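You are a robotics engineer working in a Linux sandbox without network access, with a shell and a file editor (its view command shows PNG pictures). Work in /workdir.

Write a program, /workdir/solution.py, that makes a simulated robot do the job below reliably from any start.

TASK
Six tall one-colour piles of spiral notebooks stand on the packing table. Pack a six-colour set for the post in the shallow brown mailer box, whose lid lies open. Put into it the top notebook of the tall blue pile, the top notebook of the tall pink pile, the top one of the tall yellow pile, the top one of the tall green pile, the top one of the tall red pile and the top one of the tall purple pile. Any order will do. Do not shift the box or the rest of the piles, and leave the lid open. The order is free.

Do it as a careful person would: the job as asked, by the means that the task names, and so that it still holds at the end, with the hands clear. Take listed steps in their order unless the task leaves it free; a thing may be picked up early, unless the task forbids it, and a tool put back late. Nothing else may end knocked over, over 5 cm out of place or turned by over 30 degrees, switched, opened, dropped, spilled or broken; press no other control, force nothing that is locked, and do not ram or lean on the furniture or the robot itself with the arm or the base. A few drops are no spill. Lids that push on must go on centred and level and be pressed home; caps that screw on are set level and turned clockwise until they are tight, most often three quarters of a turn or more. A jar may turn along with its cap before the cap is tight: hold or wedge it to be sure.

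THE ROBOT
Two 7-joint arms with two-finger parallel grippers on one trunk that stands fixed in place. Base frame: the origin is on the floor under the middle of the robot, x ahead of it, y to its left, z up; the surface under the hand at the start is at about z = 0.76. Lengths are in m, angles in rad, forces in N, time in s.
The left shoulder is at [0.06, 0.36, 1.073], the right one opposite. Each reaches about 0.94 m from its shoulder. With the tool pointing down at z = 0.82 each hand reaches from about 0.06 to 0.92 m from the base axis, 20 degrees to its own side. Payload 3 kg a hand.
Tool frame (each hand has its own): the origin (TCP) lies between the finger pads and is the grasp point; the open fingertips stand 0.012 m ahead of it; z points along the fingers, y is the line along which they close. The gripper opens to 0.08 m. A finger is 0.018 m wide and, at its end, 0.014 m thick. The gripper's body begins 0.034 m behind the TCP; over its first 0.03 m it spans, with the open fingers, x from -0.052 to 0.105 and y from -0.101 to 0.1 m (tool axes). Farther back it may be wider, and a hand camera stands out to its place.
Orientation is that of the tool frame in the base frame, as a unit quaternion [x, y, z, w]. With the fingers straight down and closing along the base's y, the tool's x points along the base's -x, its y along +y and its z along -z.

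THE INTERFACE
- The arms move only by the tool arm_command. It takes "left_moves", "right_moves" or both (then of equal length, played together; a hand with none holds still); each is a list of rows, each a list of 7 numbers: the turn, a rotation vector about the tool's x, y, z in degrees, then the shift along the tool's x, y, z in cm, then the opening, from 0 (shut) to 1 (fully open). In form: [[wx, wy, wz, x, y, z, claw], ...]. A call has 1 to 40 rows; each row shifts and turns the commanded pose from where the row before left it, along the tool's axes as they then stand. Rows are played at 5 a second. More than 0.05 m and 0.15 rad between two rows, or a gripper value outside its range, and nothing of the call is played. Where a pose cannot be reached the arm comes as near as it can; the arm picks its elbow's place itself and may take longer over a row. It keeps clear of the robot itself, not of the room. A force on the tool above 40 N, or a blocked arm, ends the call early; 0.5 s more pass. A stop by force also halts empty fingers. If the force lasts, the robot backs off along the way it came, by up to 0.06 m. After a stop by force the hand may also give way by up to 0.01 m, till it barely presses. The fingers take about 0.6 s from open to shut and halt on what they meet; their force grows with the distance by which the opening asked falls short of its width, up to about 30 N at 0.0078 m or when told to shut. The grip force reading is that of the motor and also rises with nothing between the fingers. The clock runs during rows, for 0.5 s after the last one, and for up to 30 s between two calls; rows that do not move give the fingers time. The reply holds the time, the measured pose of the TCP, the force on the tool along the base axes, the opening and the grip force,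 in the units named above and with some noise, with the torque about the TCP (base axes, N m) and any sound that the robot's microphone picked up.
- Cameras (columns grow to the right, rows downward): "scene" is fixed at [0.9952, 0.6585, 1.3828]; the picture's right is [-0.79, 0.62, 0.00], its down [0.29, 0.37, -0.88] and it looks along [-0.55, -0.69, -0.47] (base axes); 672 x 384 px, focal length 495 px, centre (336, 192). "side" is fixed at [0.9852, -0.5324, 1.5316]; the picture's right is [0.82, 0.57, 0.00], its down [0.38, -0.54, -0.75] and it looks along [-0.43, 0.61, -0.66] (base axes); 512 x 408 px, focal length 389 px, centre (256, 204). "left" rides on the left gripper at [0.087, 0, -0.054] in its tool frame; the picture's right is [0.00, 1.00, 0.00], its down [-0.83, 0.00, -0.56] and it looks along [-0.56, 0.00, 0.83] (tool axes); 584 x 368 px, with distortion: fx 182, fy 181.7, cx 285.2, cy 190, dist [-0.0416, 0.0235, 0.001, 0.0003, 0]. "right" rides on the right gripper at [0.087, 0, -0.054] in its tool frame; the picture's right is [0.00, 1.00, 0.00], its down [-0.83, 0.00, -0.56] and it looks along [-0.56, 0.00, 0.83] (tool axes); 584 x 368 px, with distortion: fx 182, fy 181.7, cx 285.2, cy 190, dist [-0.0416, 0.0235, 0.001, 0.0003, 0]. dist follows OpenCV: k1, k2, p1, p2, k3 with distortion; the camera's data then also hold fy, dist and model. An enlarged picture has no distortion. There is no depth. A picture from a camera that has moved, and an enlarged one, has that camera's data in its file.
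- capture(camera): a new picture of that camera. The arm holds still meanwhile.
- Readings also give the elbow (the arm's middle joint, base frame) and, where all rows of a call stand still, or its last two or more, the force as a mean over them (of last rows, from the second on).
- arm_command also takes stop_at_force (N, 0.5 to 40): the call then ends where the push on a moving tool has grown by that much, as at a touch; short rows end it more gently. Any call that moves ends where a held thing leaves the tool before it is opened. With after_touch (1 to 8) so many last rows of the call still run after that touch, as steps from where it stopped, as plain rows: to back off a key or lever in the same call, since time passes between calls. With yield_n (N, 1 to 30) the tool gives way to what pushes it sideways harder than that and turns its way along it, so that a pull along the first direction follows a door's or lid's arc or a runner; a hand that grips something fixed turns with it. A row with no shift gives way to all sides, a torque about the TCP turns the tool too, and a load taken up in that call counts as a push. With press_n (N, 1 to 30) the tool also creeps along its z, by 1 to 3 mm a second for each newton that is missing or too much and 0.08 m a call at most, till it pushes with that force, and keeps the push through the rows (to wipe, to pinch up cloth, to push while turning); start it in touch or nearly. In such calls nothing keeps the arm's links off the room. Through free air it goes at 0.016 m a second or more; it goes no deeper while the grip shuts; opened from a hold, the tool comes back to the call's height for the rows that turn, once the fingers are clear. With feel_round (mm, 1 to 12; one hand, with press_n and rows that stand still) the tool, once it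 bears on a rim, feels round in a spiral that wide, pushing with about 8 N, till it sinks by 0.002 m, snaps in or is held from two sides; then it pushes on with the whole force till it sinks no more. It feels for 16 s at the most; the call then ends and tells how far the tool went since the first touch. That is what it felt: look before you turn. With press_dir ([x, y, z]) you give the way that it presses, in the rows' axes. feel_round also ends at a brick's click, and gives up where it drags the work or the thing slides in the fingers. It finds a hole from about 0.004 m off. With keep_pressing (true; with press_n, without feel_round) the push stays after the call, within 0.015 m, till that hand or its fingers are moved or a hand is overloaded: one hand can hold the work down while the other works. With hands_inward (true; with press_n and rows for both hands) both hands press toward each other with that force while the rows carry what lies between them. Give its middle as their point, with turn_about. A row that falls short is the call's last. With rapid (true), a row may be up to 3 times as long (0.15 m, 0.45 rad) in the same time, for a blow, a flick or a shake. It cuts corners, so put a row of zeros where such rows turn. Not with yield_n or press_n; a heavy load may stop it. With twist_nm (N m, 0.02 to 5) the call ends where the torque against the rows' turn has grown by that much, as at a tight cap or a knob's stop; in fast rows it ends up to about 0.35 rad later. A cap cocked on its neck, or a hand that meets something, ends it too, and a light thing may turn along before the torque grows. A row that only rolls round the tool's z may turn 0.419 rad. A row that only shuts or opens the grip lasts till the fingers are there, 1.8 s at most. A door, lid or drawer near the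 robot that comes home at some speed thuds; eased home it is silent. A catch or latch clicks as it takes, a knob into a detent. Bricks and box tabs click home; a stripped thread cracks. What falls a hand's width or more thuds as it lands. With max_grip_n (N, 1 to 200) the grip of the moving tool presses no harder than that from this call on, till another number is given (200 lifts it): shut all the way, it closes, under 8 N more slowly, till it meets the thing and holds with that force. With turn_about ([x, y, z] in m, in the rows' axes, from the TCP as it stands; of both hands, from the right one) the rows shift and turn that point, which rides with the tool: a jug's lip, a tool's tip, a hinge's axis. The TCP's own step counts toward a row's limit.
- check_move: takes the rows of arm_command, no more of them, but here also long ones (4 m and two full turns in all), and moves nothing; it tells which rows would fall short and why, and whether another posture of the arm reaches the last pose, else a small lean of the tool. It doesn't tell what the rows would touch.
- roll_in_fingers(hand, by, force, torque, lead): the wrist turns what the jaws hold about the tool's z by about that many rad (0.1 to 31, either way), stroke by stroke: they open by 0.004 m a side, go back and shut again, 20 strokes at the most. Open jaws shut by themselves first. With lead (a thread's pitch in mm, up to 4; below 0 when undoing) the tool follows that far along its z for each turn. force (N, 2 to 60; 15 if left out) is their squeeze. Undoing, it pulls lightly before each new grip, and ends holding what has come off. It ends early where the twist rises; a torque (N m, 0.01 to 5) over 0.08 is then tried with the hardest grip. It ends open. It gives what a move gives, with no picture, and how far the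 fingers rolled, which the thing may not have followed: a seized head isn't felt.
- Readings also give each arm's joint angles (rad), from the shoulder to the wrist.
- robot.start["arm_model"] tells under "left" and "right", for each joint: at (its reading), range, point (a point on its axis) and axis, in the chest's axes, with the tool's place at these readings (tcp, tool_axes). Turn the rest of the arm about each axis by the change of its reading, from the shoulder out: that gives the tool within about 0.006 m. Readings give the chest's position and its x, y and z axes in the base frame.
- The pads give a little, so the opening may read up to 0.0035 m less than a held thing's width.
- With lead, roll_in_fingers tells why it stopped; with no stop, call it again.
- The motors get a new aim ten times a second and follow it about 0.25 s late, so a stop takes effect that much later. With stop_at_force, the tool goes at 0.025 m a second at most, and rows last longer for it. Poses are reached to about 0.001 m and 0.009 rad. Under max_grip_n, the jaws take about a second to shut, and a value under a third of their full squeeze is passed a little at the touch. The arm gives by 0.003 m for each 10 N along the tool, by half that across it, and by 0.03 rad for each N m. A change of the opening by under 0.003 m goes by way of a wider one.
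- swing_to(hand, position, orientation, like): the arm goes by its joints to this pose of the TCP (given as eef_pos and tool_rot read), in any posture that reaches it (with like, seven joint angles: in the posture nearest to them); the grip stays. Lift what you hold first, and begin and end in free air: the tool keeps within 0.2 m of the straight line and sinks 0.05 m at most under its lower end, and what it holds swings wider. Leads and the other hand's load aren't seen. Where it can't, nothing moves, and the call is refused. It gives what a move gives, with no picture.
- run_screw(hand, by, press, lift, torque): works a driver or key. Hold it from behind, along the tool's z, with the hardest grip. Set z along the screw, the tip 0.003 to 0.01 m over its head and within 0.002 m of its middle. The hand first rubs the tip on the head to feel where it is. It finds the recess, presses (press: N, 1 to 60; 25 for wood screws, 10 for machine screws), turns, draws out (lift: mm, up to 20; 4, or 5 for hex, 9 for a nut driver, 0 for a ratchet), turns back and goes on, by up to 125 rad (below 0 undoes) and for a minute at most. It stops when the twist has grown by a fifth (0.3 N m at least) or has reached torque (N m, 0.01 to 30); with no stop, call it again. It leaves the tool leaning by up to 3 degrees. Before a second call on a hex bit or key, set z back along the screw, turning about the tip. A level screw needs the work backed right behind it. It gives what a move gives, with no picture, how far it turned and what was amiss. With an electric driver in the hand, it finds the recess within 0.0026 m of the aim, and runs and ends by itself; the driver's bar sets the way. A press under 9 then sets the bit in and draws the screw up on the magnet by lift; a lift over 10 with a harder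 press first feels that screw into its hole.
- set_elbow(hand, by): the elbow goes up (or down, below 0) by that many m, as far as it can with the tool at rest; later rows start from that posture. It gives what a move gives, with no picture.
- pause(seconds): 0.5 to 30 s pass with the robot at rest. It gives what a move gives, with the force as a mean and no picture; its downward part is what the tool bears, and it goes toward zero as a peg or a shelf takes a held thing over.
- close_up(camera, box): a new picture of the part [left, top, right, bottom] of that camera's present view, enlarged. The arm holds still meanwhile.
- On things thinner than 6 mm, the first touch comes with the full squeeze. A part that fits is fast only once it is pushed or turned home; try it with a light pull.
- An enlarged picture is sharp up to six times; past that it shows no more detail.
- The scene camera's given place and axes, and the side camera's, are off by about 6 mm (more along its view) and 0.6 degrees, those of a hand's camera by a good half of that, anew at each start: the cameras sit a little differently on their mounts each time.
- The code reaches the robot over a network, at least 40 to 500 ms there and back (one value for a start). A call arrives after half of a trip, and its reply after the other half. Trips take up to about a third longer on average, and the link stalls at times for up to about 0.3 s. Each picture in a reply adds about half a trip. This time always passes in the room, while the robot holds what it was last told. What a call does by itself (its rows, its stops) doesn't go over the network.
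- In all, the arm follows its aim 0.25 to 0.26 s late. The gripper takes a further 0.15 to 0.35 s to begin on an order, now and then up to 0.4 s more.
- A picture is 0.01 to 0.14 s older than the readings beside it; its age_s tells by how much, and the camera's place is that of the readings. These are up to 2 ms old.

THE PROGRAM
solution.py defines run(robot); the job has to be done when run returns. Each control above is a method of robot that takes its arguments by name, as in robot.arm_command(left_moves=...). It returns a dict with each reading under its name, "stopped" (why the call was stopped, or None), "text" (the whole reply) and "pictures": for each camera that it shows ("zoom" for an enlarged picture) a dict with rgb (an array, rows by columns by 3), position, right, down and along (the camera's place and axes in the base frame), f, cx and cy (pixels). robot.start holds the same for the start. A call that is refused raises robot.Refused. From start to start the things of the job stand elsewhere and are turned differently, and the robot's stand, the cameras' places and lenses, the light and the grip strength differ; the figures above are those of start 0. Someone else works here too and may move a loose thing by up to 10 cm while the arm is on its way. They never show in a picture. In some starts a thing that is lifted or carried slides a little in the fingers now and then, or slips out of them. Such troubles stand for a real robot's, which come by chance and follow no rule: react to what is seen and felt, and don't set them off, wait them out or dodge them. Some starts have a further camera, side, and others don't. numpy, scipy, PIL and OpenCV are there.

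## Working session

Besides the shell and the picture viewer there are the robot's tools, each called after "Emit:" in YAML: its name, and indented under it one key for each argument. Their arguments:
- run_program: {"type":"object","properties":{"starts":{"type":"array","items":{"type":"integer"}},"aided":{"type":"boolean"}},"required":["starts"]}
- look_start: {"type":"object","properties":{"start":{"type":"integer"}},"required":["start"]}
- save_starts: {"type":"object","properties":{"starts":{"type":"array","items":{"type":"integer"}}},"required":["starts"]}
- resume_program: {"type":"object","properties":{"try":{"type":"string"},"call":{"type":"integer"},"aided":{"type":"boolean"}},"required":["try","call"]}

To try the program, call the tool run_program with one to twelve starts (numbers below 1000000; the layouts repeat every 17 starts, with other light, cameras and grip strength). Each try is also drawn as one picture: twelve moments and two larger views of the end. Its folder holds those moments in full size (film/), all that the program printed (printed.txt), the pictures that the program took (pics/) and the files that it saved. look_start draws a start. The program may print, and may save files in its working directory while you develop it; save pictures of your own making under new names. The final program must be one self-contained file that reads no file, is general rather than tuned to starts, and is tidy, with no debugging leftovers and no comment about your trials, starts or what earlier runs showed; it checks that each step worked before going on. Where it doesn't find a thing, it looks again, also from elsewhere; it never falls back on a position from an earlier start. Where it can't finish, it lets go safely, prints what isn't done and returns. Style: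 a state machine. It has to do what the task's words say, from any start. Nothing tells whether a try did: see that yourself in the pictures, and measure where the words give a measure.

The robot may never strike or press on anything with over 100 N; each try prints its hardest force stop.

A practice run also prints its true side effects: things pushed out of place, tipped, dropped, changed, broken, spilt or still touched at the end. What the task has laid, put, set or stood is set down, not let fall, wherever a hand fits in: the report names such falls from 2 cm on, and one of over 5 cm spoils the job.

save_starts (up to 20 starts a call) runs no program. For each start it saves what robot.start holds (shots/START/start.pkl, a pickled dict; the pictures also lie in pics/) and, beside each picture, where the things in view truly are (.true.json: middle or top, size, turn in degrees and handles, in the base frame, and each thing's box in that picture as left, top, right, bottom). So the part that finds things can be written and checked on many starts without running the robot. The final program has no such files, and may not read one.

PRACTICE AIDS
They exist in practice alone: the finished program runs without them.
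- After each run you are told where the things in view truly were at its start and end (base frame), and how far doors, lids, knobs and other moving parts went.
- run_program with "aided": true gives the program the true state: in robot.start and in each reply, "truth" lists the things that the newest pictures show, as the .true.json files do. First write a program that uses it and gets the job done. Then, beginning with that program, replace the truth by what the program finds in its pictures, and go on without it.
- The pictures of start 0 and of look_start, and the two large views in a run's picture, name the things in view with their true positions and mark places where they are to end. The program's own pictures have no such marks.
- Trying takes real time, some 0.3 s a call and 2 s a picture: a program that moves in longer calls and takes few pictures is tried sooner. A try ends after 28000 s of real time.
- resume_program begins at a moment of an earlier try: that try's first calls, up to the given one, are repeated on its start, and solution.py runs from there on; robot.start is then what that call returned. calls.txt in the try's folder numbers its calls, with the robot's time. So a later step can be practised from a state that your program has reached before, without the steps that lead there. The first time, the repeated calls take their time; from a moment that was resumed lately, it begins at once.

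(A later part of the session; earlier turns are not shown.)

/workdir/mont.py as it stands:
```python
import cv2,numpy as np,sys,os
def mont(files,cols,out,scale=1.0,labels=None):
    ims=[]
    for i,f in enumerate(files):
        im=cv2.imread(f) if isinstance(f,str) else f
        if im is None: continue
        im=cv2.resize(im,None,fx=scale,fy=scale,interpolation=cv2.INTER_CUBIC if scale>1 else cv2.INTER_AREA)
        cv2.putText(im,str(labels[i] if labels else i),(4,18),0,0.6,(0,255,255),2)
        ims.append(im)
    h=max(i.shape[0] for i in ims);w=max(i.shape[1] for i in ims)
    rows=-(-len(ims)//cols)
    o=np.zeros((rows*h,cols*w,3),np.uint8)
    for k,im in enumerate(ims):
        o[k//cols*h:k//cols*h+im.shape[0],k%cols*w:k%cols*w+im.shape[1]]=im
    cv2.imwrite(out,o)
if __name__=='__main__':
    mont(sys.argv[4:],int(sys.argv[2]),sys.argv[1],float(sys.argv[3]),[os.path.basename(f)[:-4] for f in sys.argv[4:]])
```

View /workdir/v/scenea.png

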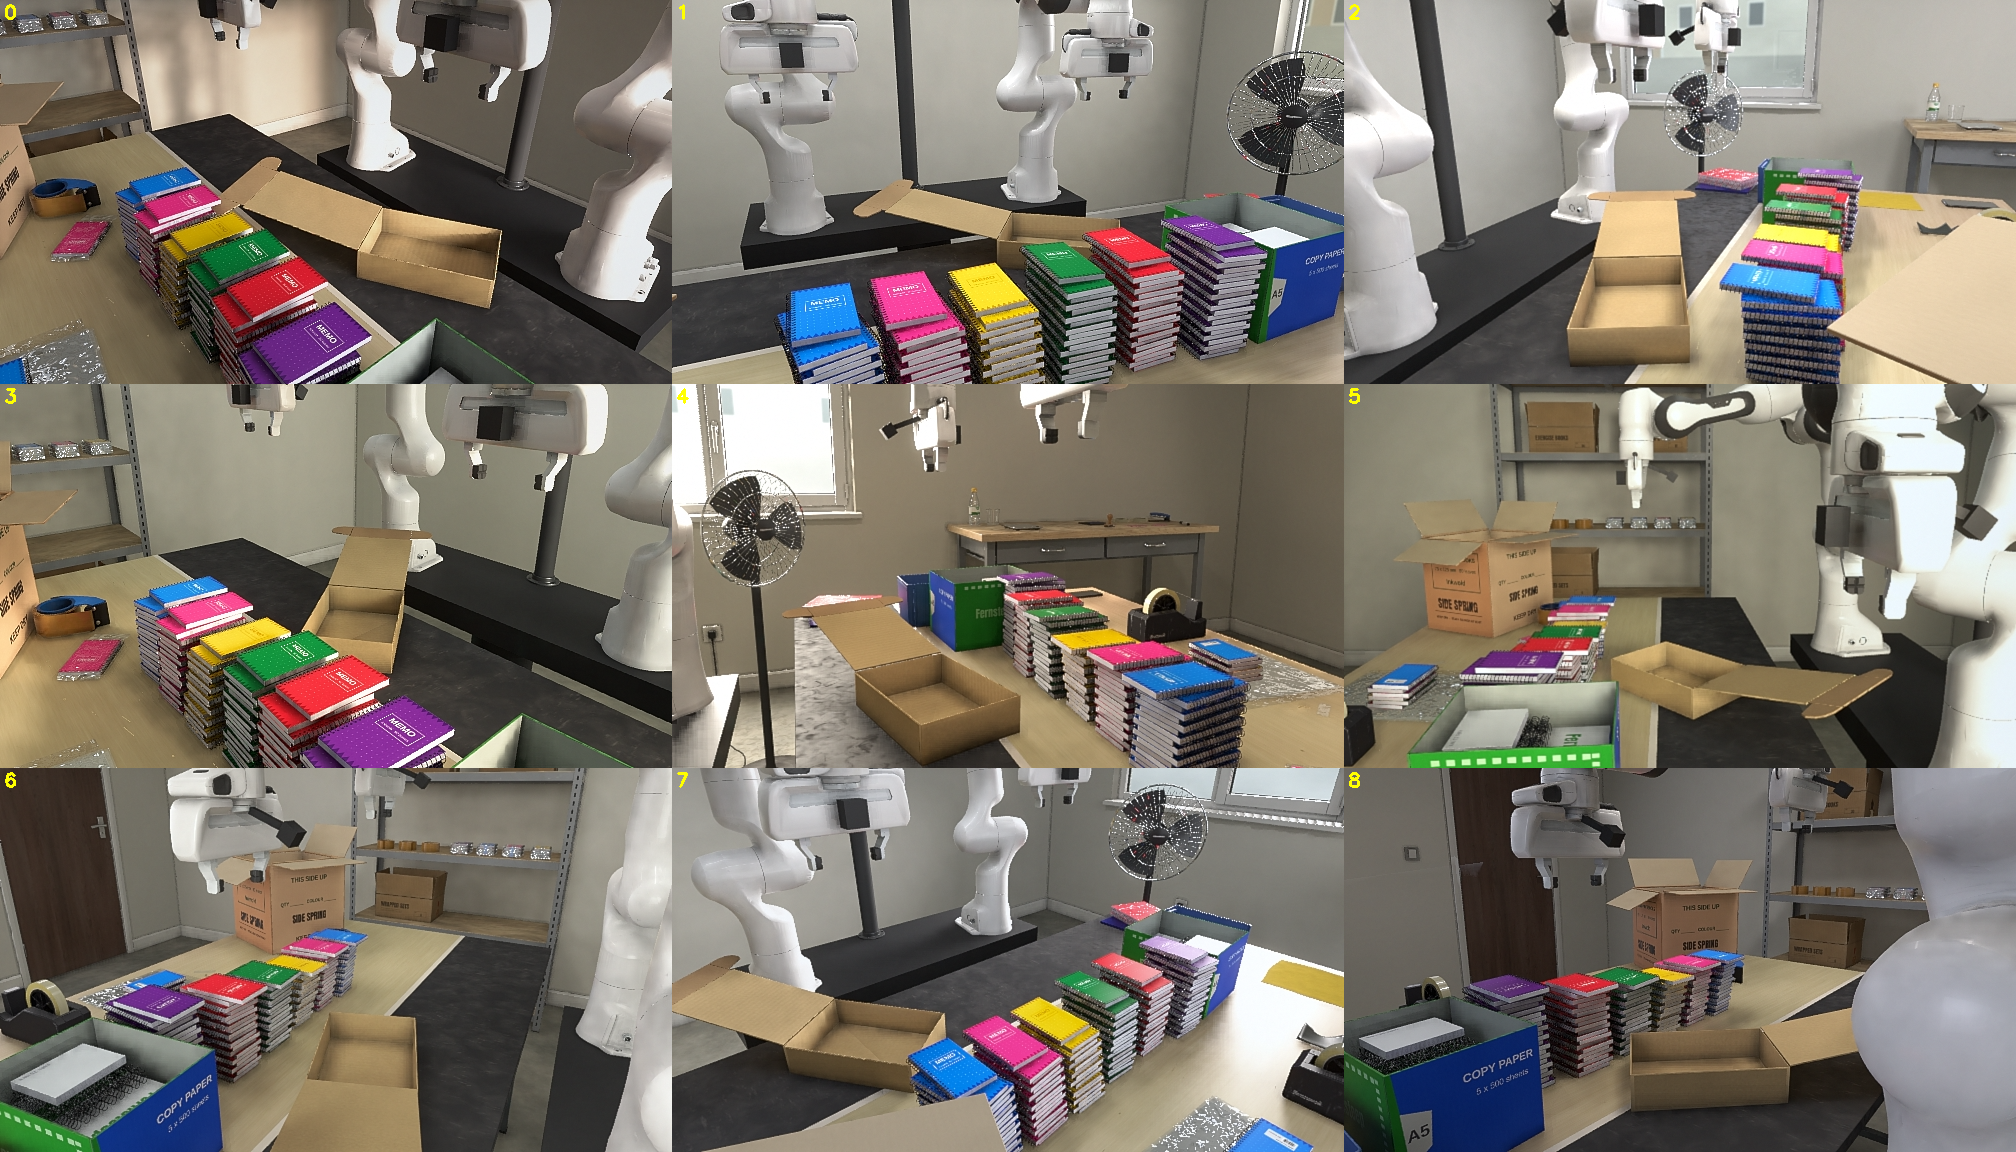

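View /workdir/v/sceneb.png

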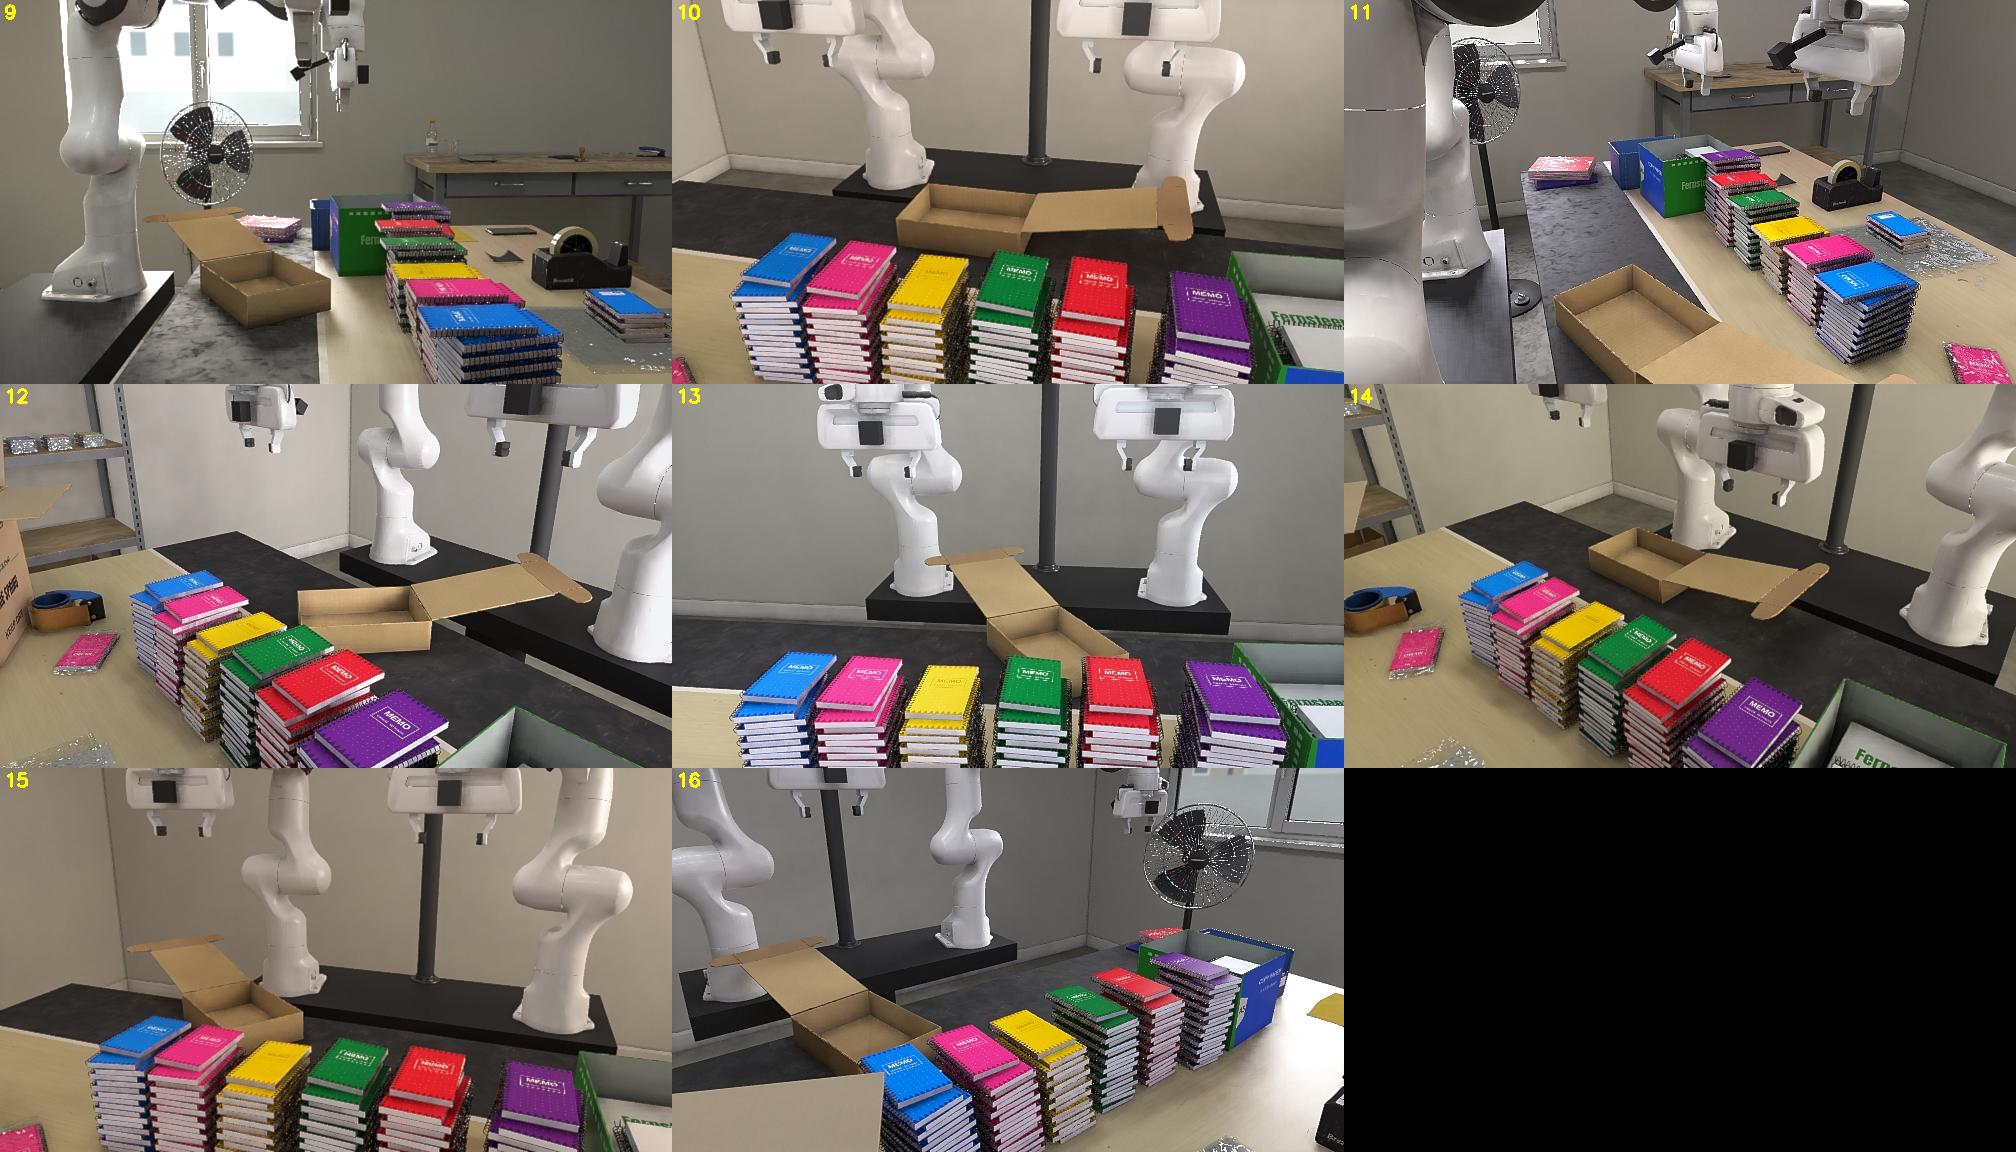

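View /workdir/v/lefta.png

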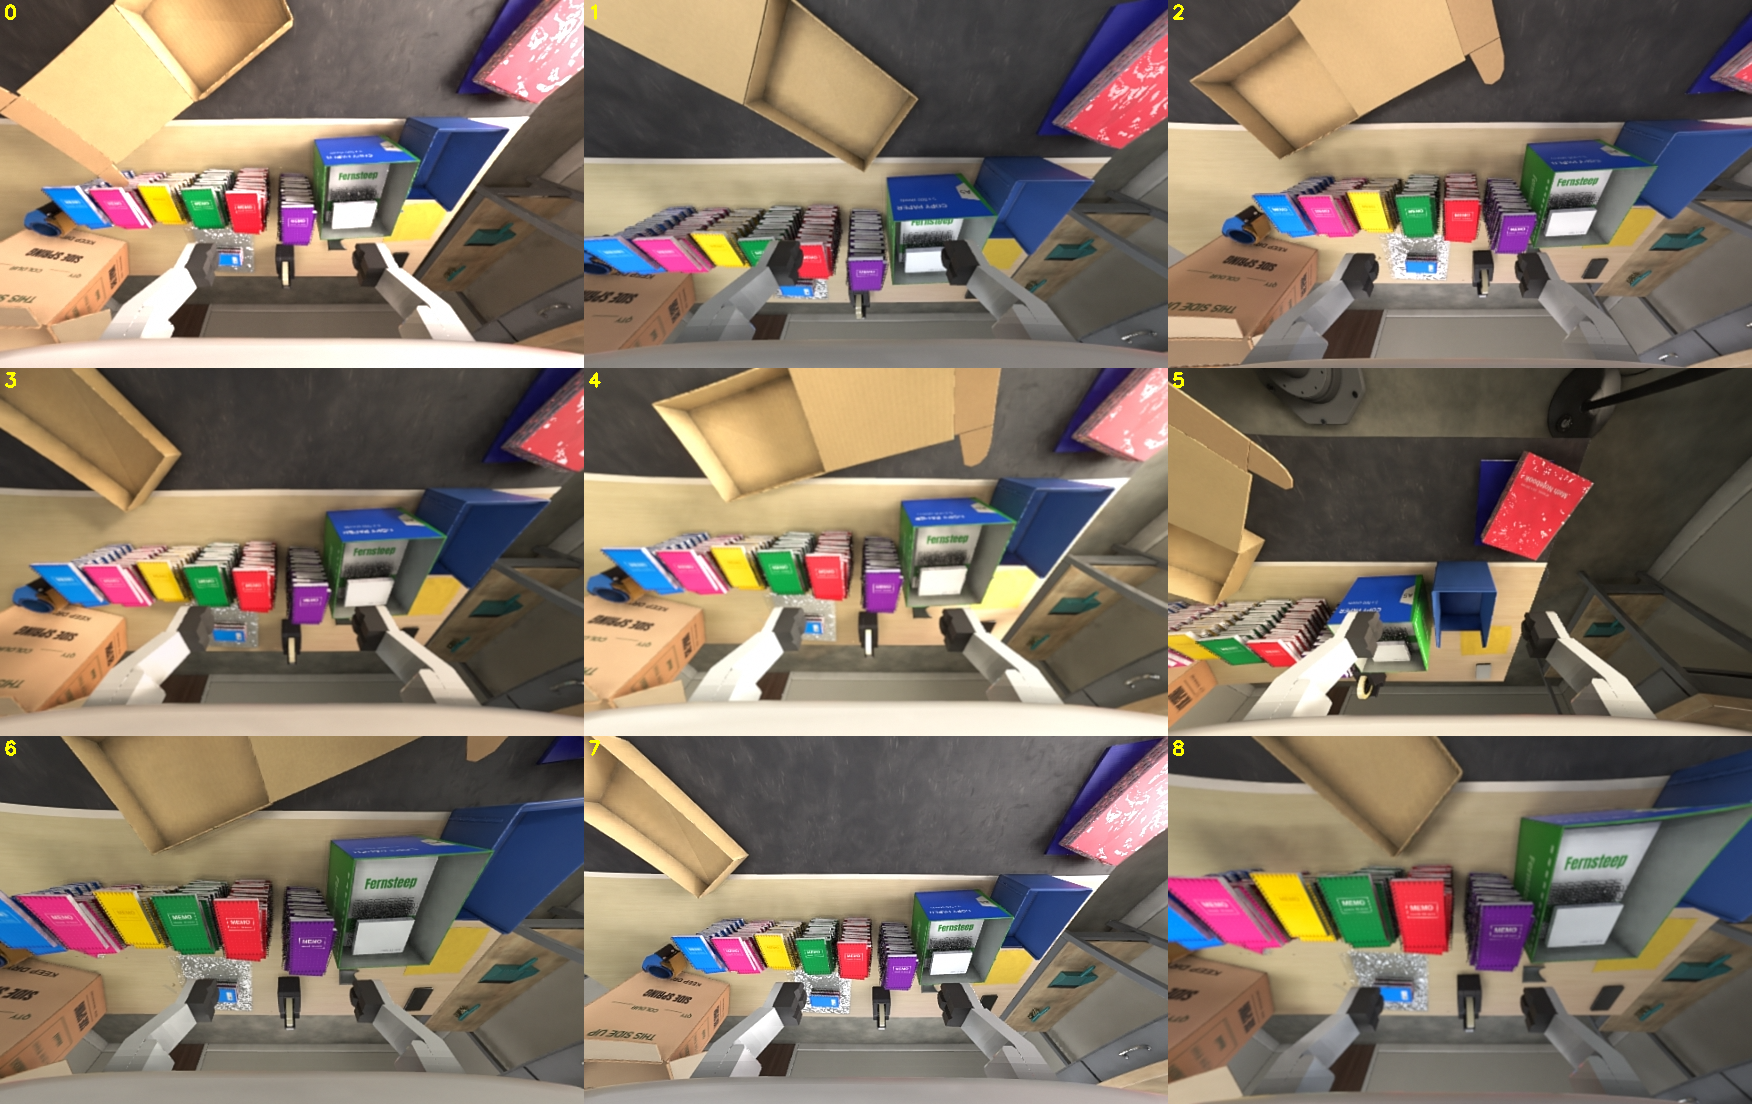

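View /workdir/v/rightb.png

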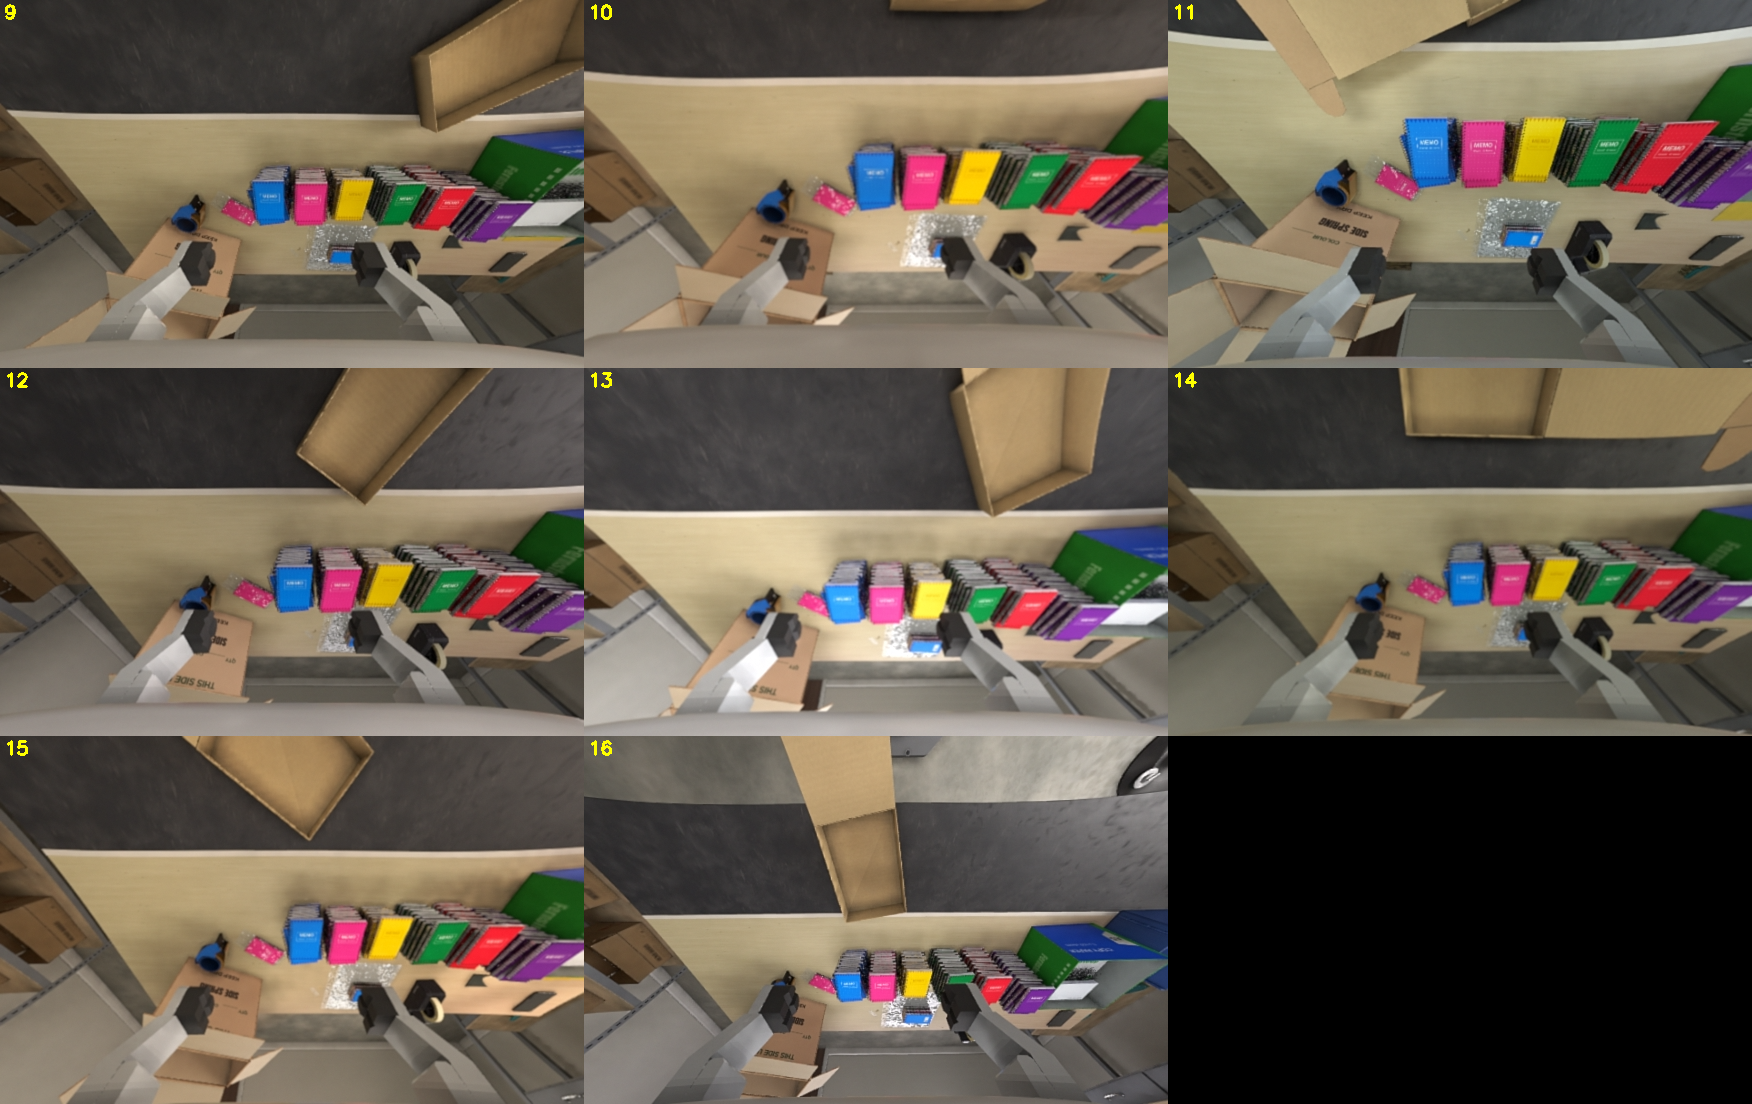

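```bash
cd /workdir && mkdir -p exp && cat > exp/lib.py <<'E'
import numpy as np, cv2, time, pickle
from scipy.spatial.transform import Rotation as Rot
UP=np.array([0,0,1.0])
def unit(v): return np.asarray(v,float)/np.linalg.norm(v)
def tool_axes(heading,pitch,side):
    h=np.array([np.cos(heading),np.sin(heading),0])
    z=h*np.cos(pitch)-UP*np.sin(pitch); n=h*np.sin(pitch)+UP*np.cos(pitch)
    y=side*n
    return np.column_stack([np.cross(y,z),y,z])
class Bot:
    def __init__(s,robot):
        s.r=robot; s.last=robot.start; s.open={h:min(1,s.last[h+'_grip_width']/0.08) for h in('left','right')}
        for h in s.open:
            if s.last[h+'_grasp_force']>5: s.open[h]=0
    def pose(s,h): return np.array(s.last[h+'_eef_pos']),Rot.from_quat(s.last[h+'_tool_rot']).as_matrix()
    def rows(s,h,way,step=0.04,turn=0.13):
        p,R=s.pose(h); g=s.open[h]; rows=[]
        for (q,Q,w) in way:
            w=g if w is None else w/0.08
            rv=Rot.from_matrix(R.T@Q).as_rotvec()
            n=max(1,int(np.ceil(max(np.linalg.norm(q-p)/step,np.linalg.norm(rv)/turn))))
            d=(q-p)/n; dR=Rot.from_rotvec(rv/n).as_matrix()
            for k in range(n):
                rows.append([*np.degrees(rv/n),*(100*R.T@d),float(np.clip(g+(w-g)*(k+1)/n,0,1))]); R=R@dR
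            p=q; g=w
        s.open[h]=g
        return [[float(v) for v in r] for r in rows]
    def go(s,h,way,step=0.04,turn=0.13,hold=0,**kw):
        rows=s.rows(h,way,step,turn); rows+=[[0,0,0,0,0,0,rows[-1][6]]]*hold
        for i in range(0,len(rows),40):
            s.last=s.r.arm_command(**{h+'_moves':rows[i:i+40]},**kw)
            if s.last['stopped']: print('STOPPED',s.last['stopped']); break
        p,R=s.pose(h)
        print('t',s.last['time_s'],h,'err mm',np.round(1000*(p-way[-1][0]),1),'deg',np.round(np.degrees(Rot.from_matrix(R@way[-1][1].T).as_rotvec()),2),'F',s.last[h+'_force'],'w',s.last[h+'_grip_width'],s.last[h+'_grasp_force'],'q',s.last[h+'_joint angles'],list(s.last.get('pictures',{})))
        return s.last
def show(rep,names=('spiral notebook',),near=None):
    for t in rep.get('truth',[]):
        if t['name'] in names and (near is None or np.linalg.norm(np.array(t['centre'])-near)<0.09): print('   ',{k:v for k,v in t.items() if k not in('box','size')})
E
cat > exp/e1.py <<'E'
def run(robot):
    b=Bot(robot); h='right'; side=-1
    print(type(robot.start['truth']), str(robot.start['truth'])[:600])
    t0=time.time()
    r=robot.close_up(camera='scene',box=[370,250,510,330]); print(time.time()-t0, r['text'],{k:v for k,v in r['pictures']['zoom'].items() if k!='rgb'},r['pictures']['zoom']['rgb'].shape, list(r))
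    robot.close_up(camera='scene',box=[190,245,400,365])
    c=np.array([0.715,-0.272,0.906]); hd=np.array([1.,0,0])
    far=c+hd*0.0625-UP*0.004
    def pose(alpha,th,w,d=0.019,gap=0.0):
        e=far+0.125*(-hd*np.cos(alpha)+UP*np.sin(alpha))
        R=tool_axes(0,th,side); n=side*R[:,1]
        return e+R[:,2]*(d-0.012)+n*(w/2-gap),R,w
    th=np.radians(50)
    p,R,w=pose(0,th,0.08)
    b.go(h,[(p-R[:,2]*0.1,R,w)])
    robot.capture(camera='right'); robot.capture(camera='scene')
    b.go(h,[(p-R[:,2]*0.03-hd*0.01,R,w),(p-hd*0.01,R,w)],step=0.02)
    r=robot.capture(camera='right')
    r=robot.close_up(camera='right',box=[170,120,420,280]);print({k:v for k,v in r['pictures']['zoom'].items() if k!='rgb'},r['pictures']['zoom']['rgb'].shape)
    b.go(h,[(p,R,w)],step=0.005)
    robot.close_up(camera='scene',box=[240,160,540,330])
    way=[pose(np.radians(a),th,0.08) for a in np.linspace(1,12,6)]
    b.go(h,way)
    show(robot.close_up(camera='scene',box=[240,160,540,330]),near=c)
    robot.capture(camera='right')
    way=[pose(np.radians(12+13*s),np.radians(50-25*s),0.08-0.06*s) for s in np.linspace(0.1,1,12)]
    b.go(h,way)
    show(robot.close_up(camera='scene',box=[240,160,540,330]),near=c)
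    p,R,w=pose(np.radians(25),np.radians(25),0.008)
    r=b.go(h,[(p,R,0)],step=0.002,hold=3); print(r['text'])
    show(robot.close_up(camera='scene',box=[240,160,540,330]),near=c)
    b.go(h,[(p+UP*0.05,R,0)],step=0.02,hold=3)
    show(robot.close_up(camera='scene',box=[240,100,540,270]),near=c+UP*0.05)
    robot.capture(camera='right')
    print(time.time()-t0)
E
cat exp/lib.py exp/e1.py > solution.py
```

```text
(no output)
```

Emit:
run_program:
  starts: [2]
  aided: true

```text
start 2: the program ran to its end; ended at 16 s after 20 calls; force stops 0; side effects: none; picture: runs/002_start2/film.png
truly, at the start (base frame, m): spiral notebook middle [0.75, 0.302, 0.94], turned 90.0 degrees; mailer box middle [0.469, -0.205, 0.792], turned -67.0 degrees; spiral notebook middle [0.719, 0.172, 0.924], turned 90.0 degrees; spiral notebook middle [0.714, 0.062, 0.916], turned 90.0 degrees; spiral notebook middle [0.715, -0.275, 0.906], turned 90.0 degrees; spiral notebook middle [0.72, -0.172, 0.906], turned 90.0 degrees; spiral notebook middle [0.715, -0.058, 0.896], turned 90.0 degrees; far ear of the mailer box flap middle [0.405, 0.22, 0.877], turned to 0.0 degrees (shut 95.0, open 0.0); notebook cover middle [0.715, -0.27, 0.91], turned to -0.0 degrees (shut 0.0, open 185.0); notebook cover middle [0.719, 0.176, 0.928], turned to -0.0 degrees (shut 0.0, open 185.0); notebook cover middle [0.714, 0.067, 0.919], turned to -0.0 degrees (shut 0.0, open 185.0); notebook cover middle [0.741, -0.277, 0.9], turned to -0.0 degrees (shut 0.0, open 185.0); notebook cover middle [0.744, 0.174, 0.917], turned to -0.0 degrees (shut 0.0, open 185.0); notebook cover middle [0.72, -0.167, 0.91], turned to -0.0 degrees (shut 0.0, open 185.0); spiral notebook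 middle [0.743, 0.169, 0.913], turned 86.0 degrees; spiral notebook middle [0.742, -0.281, 0.895], turned 100.0 degrees
truly, at the end (base frame, m): spiral notebook middle [0.75, 0.302, 0.94], turned 90.0 degrees; mailer box middle [0.469, -0.205, 0.792], turned -67.0 degrees; spiral notebook middle [0.719, 0.172, 0.924], turned 90.0 degrees; spiral notebook middle [0.714, 0.062, 0.916], turned 90.0 degrees; spiral notebook middle [0.737, -0.278, 0.906], turned 86.0 degrees; spiral notebook middle [0.72, -0.172, 0.906], turned 90.0 degrees; spiral notebook middle [0.715, -0.058, 0.896], turned 90.0 degrees; notebook cover middle [0.737, -0.273, 0.91], turned to -0.0 degrees (shut 0.0, open 185.0); notebook cover middle [0.742, -0.278, 0.9], turned to -0.0 degrees (shut 0.0, open 185.0); spiral notebook middle [0.742, -0.282, 0.895], turned 101.0 degrees; notebook cover middle [0.742, -0.269, 0.891], turned to -0.0 degrees (shut 0.0, open 185.0); spiral notebook middle [0.741, -0.264, 0.887], turned -78.0 degrees; stiff spiral notebook middle [0.743, -0.279, 0.878], turned 100.0 degrees; notebook cover middle [0.72, -0.167, 0.91], turned to -0.0 degrees (shut 0.0, open 185.0); stiff spiral notebook middle [0.742, -0.261, 0.87], turned -79.0 degrees; stiff spiral notebook middle [0.745, -0.276, 0.861], turned 100.0 degrees
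truly, parts that move: far ear of the mailer box flap turns from 95 (shut) to 0 (open) degrees: 0 at the start, 0 to 0 on the way, 0 at the end; notebook cover turns from 0 (shut) to 185 (open) degrees: -0 at the start, -0 to -0 on the way, -0 at the end; notebook cover turns from 0 (shut) to 185 (open) degrees: -0 at the start, -0 to -0 on the way, -0 at the end; notebook cover turns from 0 (shut) to 185 (open) degrees: -0 at the start, -0 to -0 on the way, -0 at the end; notebook cover turns from 0 (shut) to 185 (open) degrees: -0 at the start, -0 to -0 on the way, -0 at the end; notebook cover turns from 0 (shut) to 185 (open) degrees: -0 at the start, -0 to -0 on the way, -0 at the end; notebook cover turns from 0 (shut) to 185 (open) degrees: -0 at the start, -0 to -0 on the way, -0 at the end; notebook cover turns from 0 (shut) to 185 (open) degrees: -0 at the start, -0 to -0 on the way, -0 at the end
name': 'spiral notebook', 'centre': [0.741, -0.263, 0.887], 'yaw': -78.0, 'tilt': 2, 'foot_top_z': [0.88, 0.895]}
t 11.5 right err mm [0.5 0.8 0.7] deg [-0.24  0.07  0.52] F [0.4, -0.2, 0.3] w 0.02 0.1 q [-0.25, 0.253, 0.394, 2.196, -2.784, 0.454, 1.21] []
    {'name': 'spiral notebook', 'centre': [0.737, -0.278, 0.906], 'yaw': 86.0, 'tilt': 1, 'foot_top_z': [0.899, 0.913]}
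    {'name': 'spiral notebook', 'centre': [0.742, -0.282, 0.895], 'yaw': 101.0, 'tilt': 2, 'foot_top_z': [0.888, 0.903]}
    {'name': 'spiral notebook', 'centre': [0.741, -0.264, 0.887], 'yaw': -78.0, 'tilt': 2, 'foot_top_z': [0.879, 0.895]}
t 13.6 right err mm [ 0.2 -0.3 -0.5] deg [-0.16  0.25  0.09] F [0.2, -0.2, -0.3] w 0.0 24.4 q [-0.25, 0.257, 0.393, 2.21, -2.784, 0.473, 1.211] []
time_s: 13.6
left_eef_pos: [0.5075, 0.1542, 1.1958]
left_tool_rot: [0.0, 1.0, 0.0, 0.0]
left_force: [0.7, -0.4, 0.9]
left_mean force: [0.14, -0.06, 0.21]
left_torque: [0.0, -0.01, -0.02]
left_grip_width: 0.0798
left_grasp_force: 0.0
left_joint angles: [0.304, -0.222, 0.113, 1.993, 0.026, 1.368, 0.41]
left_elbow: [0.0669, 0.3472, 1.4003]
right_eef_pos: [0.6724, -0.2723, 0.955]
right_tool_rot: [0.598, -0.596, 0.379, -0.378]
right_force: [0.2, -0.2, -0.3]
right_mean force: [0.0, -0.37, -0.1]
right_torque: [0.0, 0.01, 0.0]
right_grip_width: 0.0
right_grasp_force: 24.4
right_joint angles: [-0.25, 0.257, 0.393, 2.21, -2.784, 0.473, 1.211]
right_elbow: [0.2172, -0.368, 1.3562]
right joints allow a turn about the tool's z of: [2.269, -5.061]
chest position: [0.0, 0.0002, 1.0731]
chest axes: [[1.0, 0.0, 0.0], [0.0, 1.0, 0.0], [0.0, 0.0, 1.0]]
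    {'name': 'spiral notebook', 'centre': [0.737, -0.278, 0.906], 'yaw': 86.0, 'tilt': 1, 'foot_top_z': [0.899, 0.913]}
    {'name': 'spiral notebook', 'centre': [0.742, -0.282, 0.895], 'yaw': 101.0, 'tilt': 2, 'foot_top_z': [0.888, 0.903]}
    {'name': 'spiral notebook', 'centre': [0.741, -0.264, 0.887], 'yaw': -78.0, 'tilt': 2, 'foot_top_z': [0.879, 0.895]}
t 15.4 right err mm [-2.  -0.4  1. ] deg [ 0.01 -0.29 -0.47] F [0.1, 0.1, 0.5] w 0.0 24.2 q [-0.253, 0.15, 0.389, 2.199, -2.717, 0.37, 1.178] []
    {'name': 'spiral notebook', 'centre': [0.737, -0.278, 0.906], 'yaw': 86.0, 'tilt': 1, 'foot_top_z': [0.899, 0.913]}
    {'name': 'spiral notebook', 'centre': [0.742, -0.282, 0.895], 'yaw': 101.0, 'tilt': 2, 'foot_top_z': [0.888, 0.903]}
    {'name': 'spiral notebook', 'centre': [0.741, -0.264, 0.887], 'yaw': -78.0, 'tilt': 2, 'foot_top_z': [0.879, 0.895]}
24.546478033065796
```

```bash
cd /workdir; ls -R runs/002_start2 | head -50; head -c 5500 runs/002_start2/printed.txt; cat runs/002_start2/calls.txt | cut -c1-150
```

```text
runs/002_start2:
calls.txt
film
film.png
pics
printed.txt
solution.py

runs/002_start2/film:
00_0s.png
01_0s.png
02_3s.png
03_3s.png
04_3s.png
05_9s.png
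06_9s.png
07_14s.png
08_14s.png
09_14s.png
10_16s.png
11_16s.png

runs/002_start2/pics:
000_left.json
000_left.png
000_right.json
000_right.png
000_scene.json
000_scene.png
000_side.json
000_side.png
001_zoom.json
001_zoom.png
002_zoom.json
002_zoom.png
004_right.json
004_right.png
005_scene.json
005_scene.png
007_right.json
007_right.png
008_zoom.json
008_zoom.png
010_zoom.json
010_zoom.png
012_zoom.json
012_zoom.png
013_right.json
013_right.png
016_zoom.json
<class 'list'> [{'name': 'spiral notebook', 'centre': [0.75, 0.302, 0.94], 'size': [0.082, 0.125, 0.012], 'yaw': 90.0, 'tilt': 2, 'foot_top_z': [0.932, 0.949]}, {'name': 'mailer box', 'centre': [0.469, -0.205, 0.792], 'size': [0.26, 0.18, 0.064], 'yaw': -67.0, 'tilt': 0, 'foot_top_z': [0.76, 0.824]}, {'name': 'spiral notebook', 'centre': [0.719, 0.172, 0.924], 'size': [0.082, 0.125, 0.012], 'yaw': 90.0, 'tilt': 1, 'foot_top_z': [0.917, 0.931]}, {'name': 'spiral notebook', 'centre': [0.714, 0.062, 0.916], 'size': [0.082, 0.125, 0.012], 'yaw': 90.0, 'tilt': 4, 'foot_top_z': [0.907, 0.925]}, {'name': 'spiral no
1.5440940856933594 4.80 times; it has an f, cx and cy of its own {'position': array([ 0.8003, -0.8386,  1.1762]), 'right': array([0.9332, 0.3593, 0.    ]), 'down': array([ 0.0947, -0.2459, -0.9647]), 'along': array([-0.3466,  0.9002, -0.2635]), 'f': 2170.8, 'cx': -163.2, 'cy': -278.4, 'age_s': 0.096} (384, 672, 3) ['stopped', 'text', '4.80 times; it has an f, cx and cy of its own', 'truth', 'pictures']
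t 3.3 right err mm [-0.6 -0.3 -0.9] deg [-0.08 -0.13 -0.03] F [0.3, -1.1, -0.4] w 0.08 0.2 q [-0.019, 0.065, 0.024, 2.375, -1.33, 0.007, -0.237] []
t 5.2 right err mm [-0.  -0.2  0.9] deg [ 0.13 -0.13 -0.12] F [-0.3, -0.7, 1.0] w 0.08 0.0 q [-0.012, 0.372, 0.019, 2.073, -1.824, 0.01, 0.257] []
{'position': array([ 0.6432, -0.3595,  0.964 ]), 'right': array([-0.7656,  0.0023, -0.6433]), 'down': array([-0.3601,  0.8271,  0.4315]), 'along': array([ 0.533 ,  0.5621, -0.6324]), 'f': 415.4, 'cx': 269.0, 'cy': 163.1, 'age_s': 0.113} (372, 584, 3)
t 6.6 right err mm [-0.1  1.   0.7] deg [ 0.1   0.05 -0.05] F [-0.1, 0.0, 0.3] w 0.08 0.1 q [-0.002, 0.393, 0.007, 2.051, -1.758, 0.005, 0.19] []
t 8.4 right err mm [ 0.7 -0.7 -1.2] deg [ 0.08 -0.02 -0.23] F [0.1, -0.4, -0.2] w 0.08 0.0 q [-0.007, 0.34, 0.007, 2.101, -1.511, 0.002, -0.059] []
    {'name': 'spiral notebook', 'centre': [0.728, -0.277, 0.913], 'yaw': 89.0, 'tilt': 6, 'foot_top_z': [0.899, 0.926]}
    {'name': 'spiral notebook', 'centre': [0.742, -0.282, 0.896], 'yaw': 101.0, 'tilt': 2, 'foot_top_z': [0.888, 0.903]}
    {'name': 'spiral notebook', 'centre': [0.741, -0.263, 0.887], 'yaw': -78.0, 'tilt': 2, 'foot_top_z': [0.88, 0.895]}
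t 11.5 right err mm [0.5 0.8 0.7] deg [-0.24  0.07  0.52] F [0.4, -0.2, 0.3] w 0.02 0.1 q [-0.25, 0.253, 0.394, 2.196, -2.784, 0.454, 1.21] []
    {'name': 'spiral notebook', 'centre': [0.737, -0.278, 0.906], 'yaw': 86.0, 'tilt': 1, 'foot_top_z': [0.899, 0.913]}
    {'name': 'spiral notebook', 'centre': [0.742, -0.282, 0.895], 'yaw': 101.0, 'tilt': 2, 'foot_top_z': [0.888, 0.903]}
    {'name': 'spiral notebook', 'centre': [0.741, -0.264, 0.887], 'yaw': -78.0, 'tilt': 2, 'foot_top_z': [0.879, 0.895]}
t 13.6 right err mm [ 0.2 -0.3 -0.5] deg [-0.16  0.25  0.09] F [0.2, -0.2, -0.3] w 0.0 24.4 q [-0.25, 0.257, 0.393, 2.21, -2.784, 0.473, 1.211] []
time_s: 13.6
left_eef_pos: [0.5075, 0.1542, 1.1958]
left_tool_rot: [0.0, 1.0, 0.0, 0.0]
left_force: [0.7, -0.4, 0.9]
left_mean force: [0.14, -0.06, 0.21]
left_torque: [0.0, -0.01, -0.02]
left_grip_width: 0.0798
left_grasp_force: 0.0
left_joint angles: [0.304, -0.222, 0.113, 1.993, 0.026, 1.368, 0.41]
left_elbow: [0.0669, 0.3472, 1.4003]
right_eef_pos: [0.6724, -0.2723, 0.955]
right_tool_rot: [0.598, -0.596, 0.379, -0.378]
right_force: [0.2, -0.2, -0.3]
right_mean force: [0.0, -0.37, -0.1]
right_torque: [0.0, 0.01, 0.0]
right_grip_width: 0.0
right_grasp_force: 24.4
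right_joint angles: [-0.25, 0.257, 0.393, 2.21, -2.784, 0.473, 1.211]
right_elbow: [0.2172, -0.368, 1.3562]
right joints allow a turn about the tool's z of: [2.269, -5.061]
chest position: [0.0, 0.0002, 1.0731]
chest axes: [[1.0, 0.0, 0.0], [0.0, 1.0, 0.0], [0.0, 0.0, 1.0]]
    {'name': 'spiral notebook', 'centre': [0.737, -0.278, 0.906], 'yaw': 86.0, 'tilt': 1, 'foot_top_z': [0.899, 0.913]}
    {'name': 'spiral notebook', 'centre': [0.742, -0.282, 0.895], 'yaw': 101.0, 'tilt': 2, 'foot_top_z': [0.888, 0.903]}
    {'name': 'spiral notebook', 'centre': [0.741, -0.264, 0.887], 'yaw': -78.0, 'tilt': 2, 'foot_top_z': [0.879, 0.895]}
t 15.4 right err mm [-2.  -0.4  1. ] deg [ 0.01 -0.29 -0.47] F [0.1, 0.1, 0.5] w 0.0 24.2 q [-0.253, 0.15, 0.389, 2.199, -2.717, 0.37, 1.178] []
    {'name': 'spiral notebook', 'centre': [0.737, -0.278, 0.906], 'yaw': 86.0, 'tilt': 1, 'foot_top_z': [0.899, 0.913]}
    {'name': 'spiral notebook', 'centre': [0.742, -0.282, 0.895], 'yaw': 101.0, 'tilt': 2, 'foot_top_z': [0.888, 0.903]}
    {'name': 'spiral notebook', 'centre': [0.741, -0.264, 0.887], 'yaw': -78.0, 'tilt': 2, 'foot_top_z': [0.879, 0.895]}
24.546478033065796
1 0.1 s close_up
2 0.1 s close_up
3 3.3 s arm_command
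4 3.4 s capture
5 3.5 s capture
6 5.2 s arm_command
7 5.3 s capture
8 5.4 s close_up
9 6.6 s arm_command
10 6.6 s close_up
11 8.4 s arm_command
12 8.4 s close_up
13 8.5 s capture
14 11.5 s arm_command
15 11.6 s close_up
16 13.6 s arm_command
17 13.6 s close_up
18 15.4 s arm_command
19 15.4 s close_up
20 15.5 s capture
```

View /workdir/runs/002_start2/film.png

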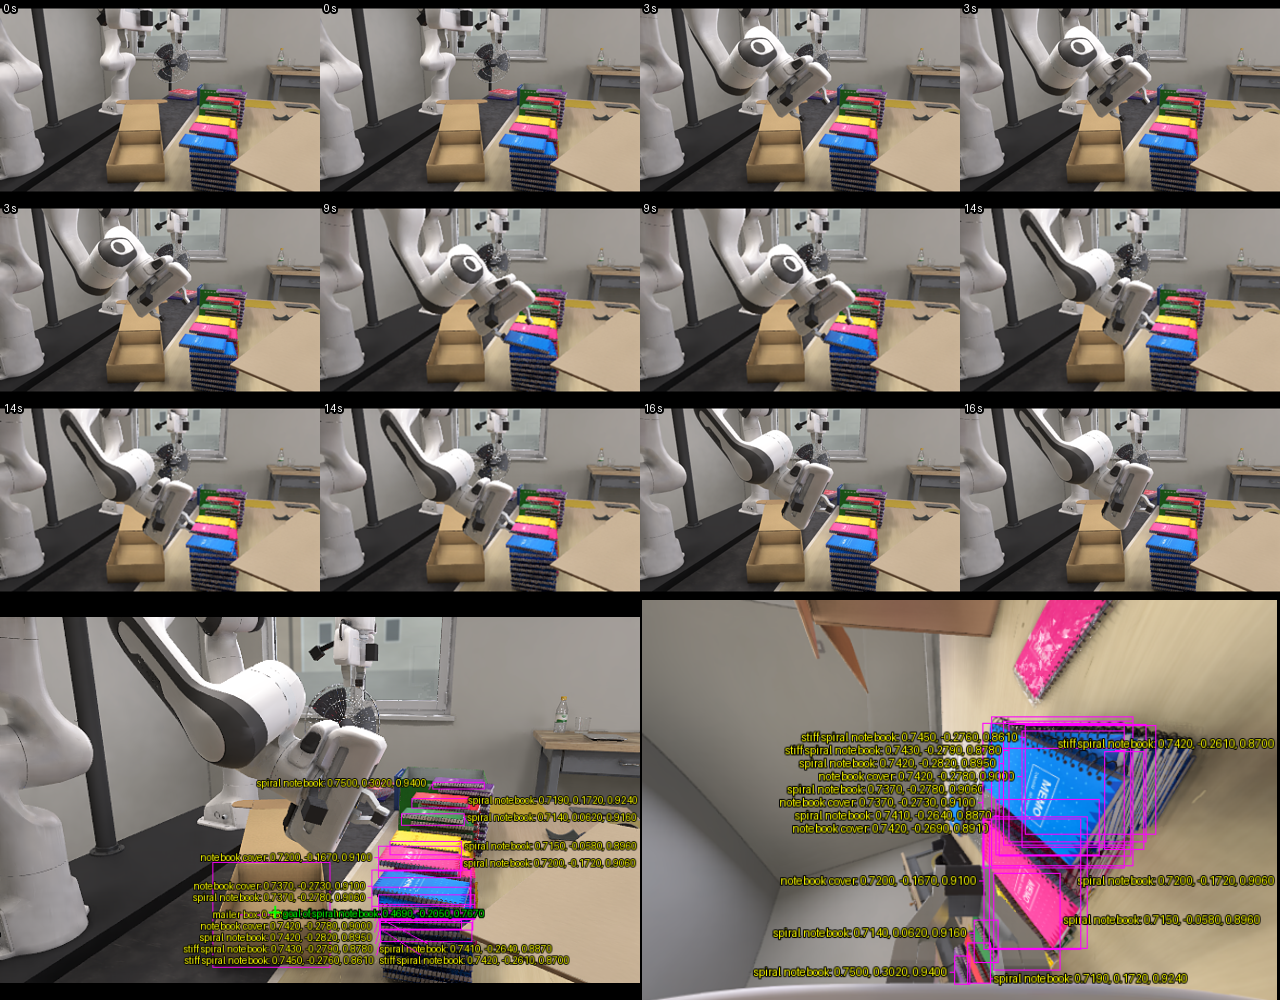

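```bash
cd /workdir && d=runs/002_start2/pics; python3 mont.py v/m.png 3 1 $d/001_zoom.png $d/002_zoom.png $d/004_right.png $d/007_right.png $d/008_zoom.png $d/010_zoom.png $d/012_zoom.png $d/013_right.png $d/016_zoom.png
```

```text
(no output)
```

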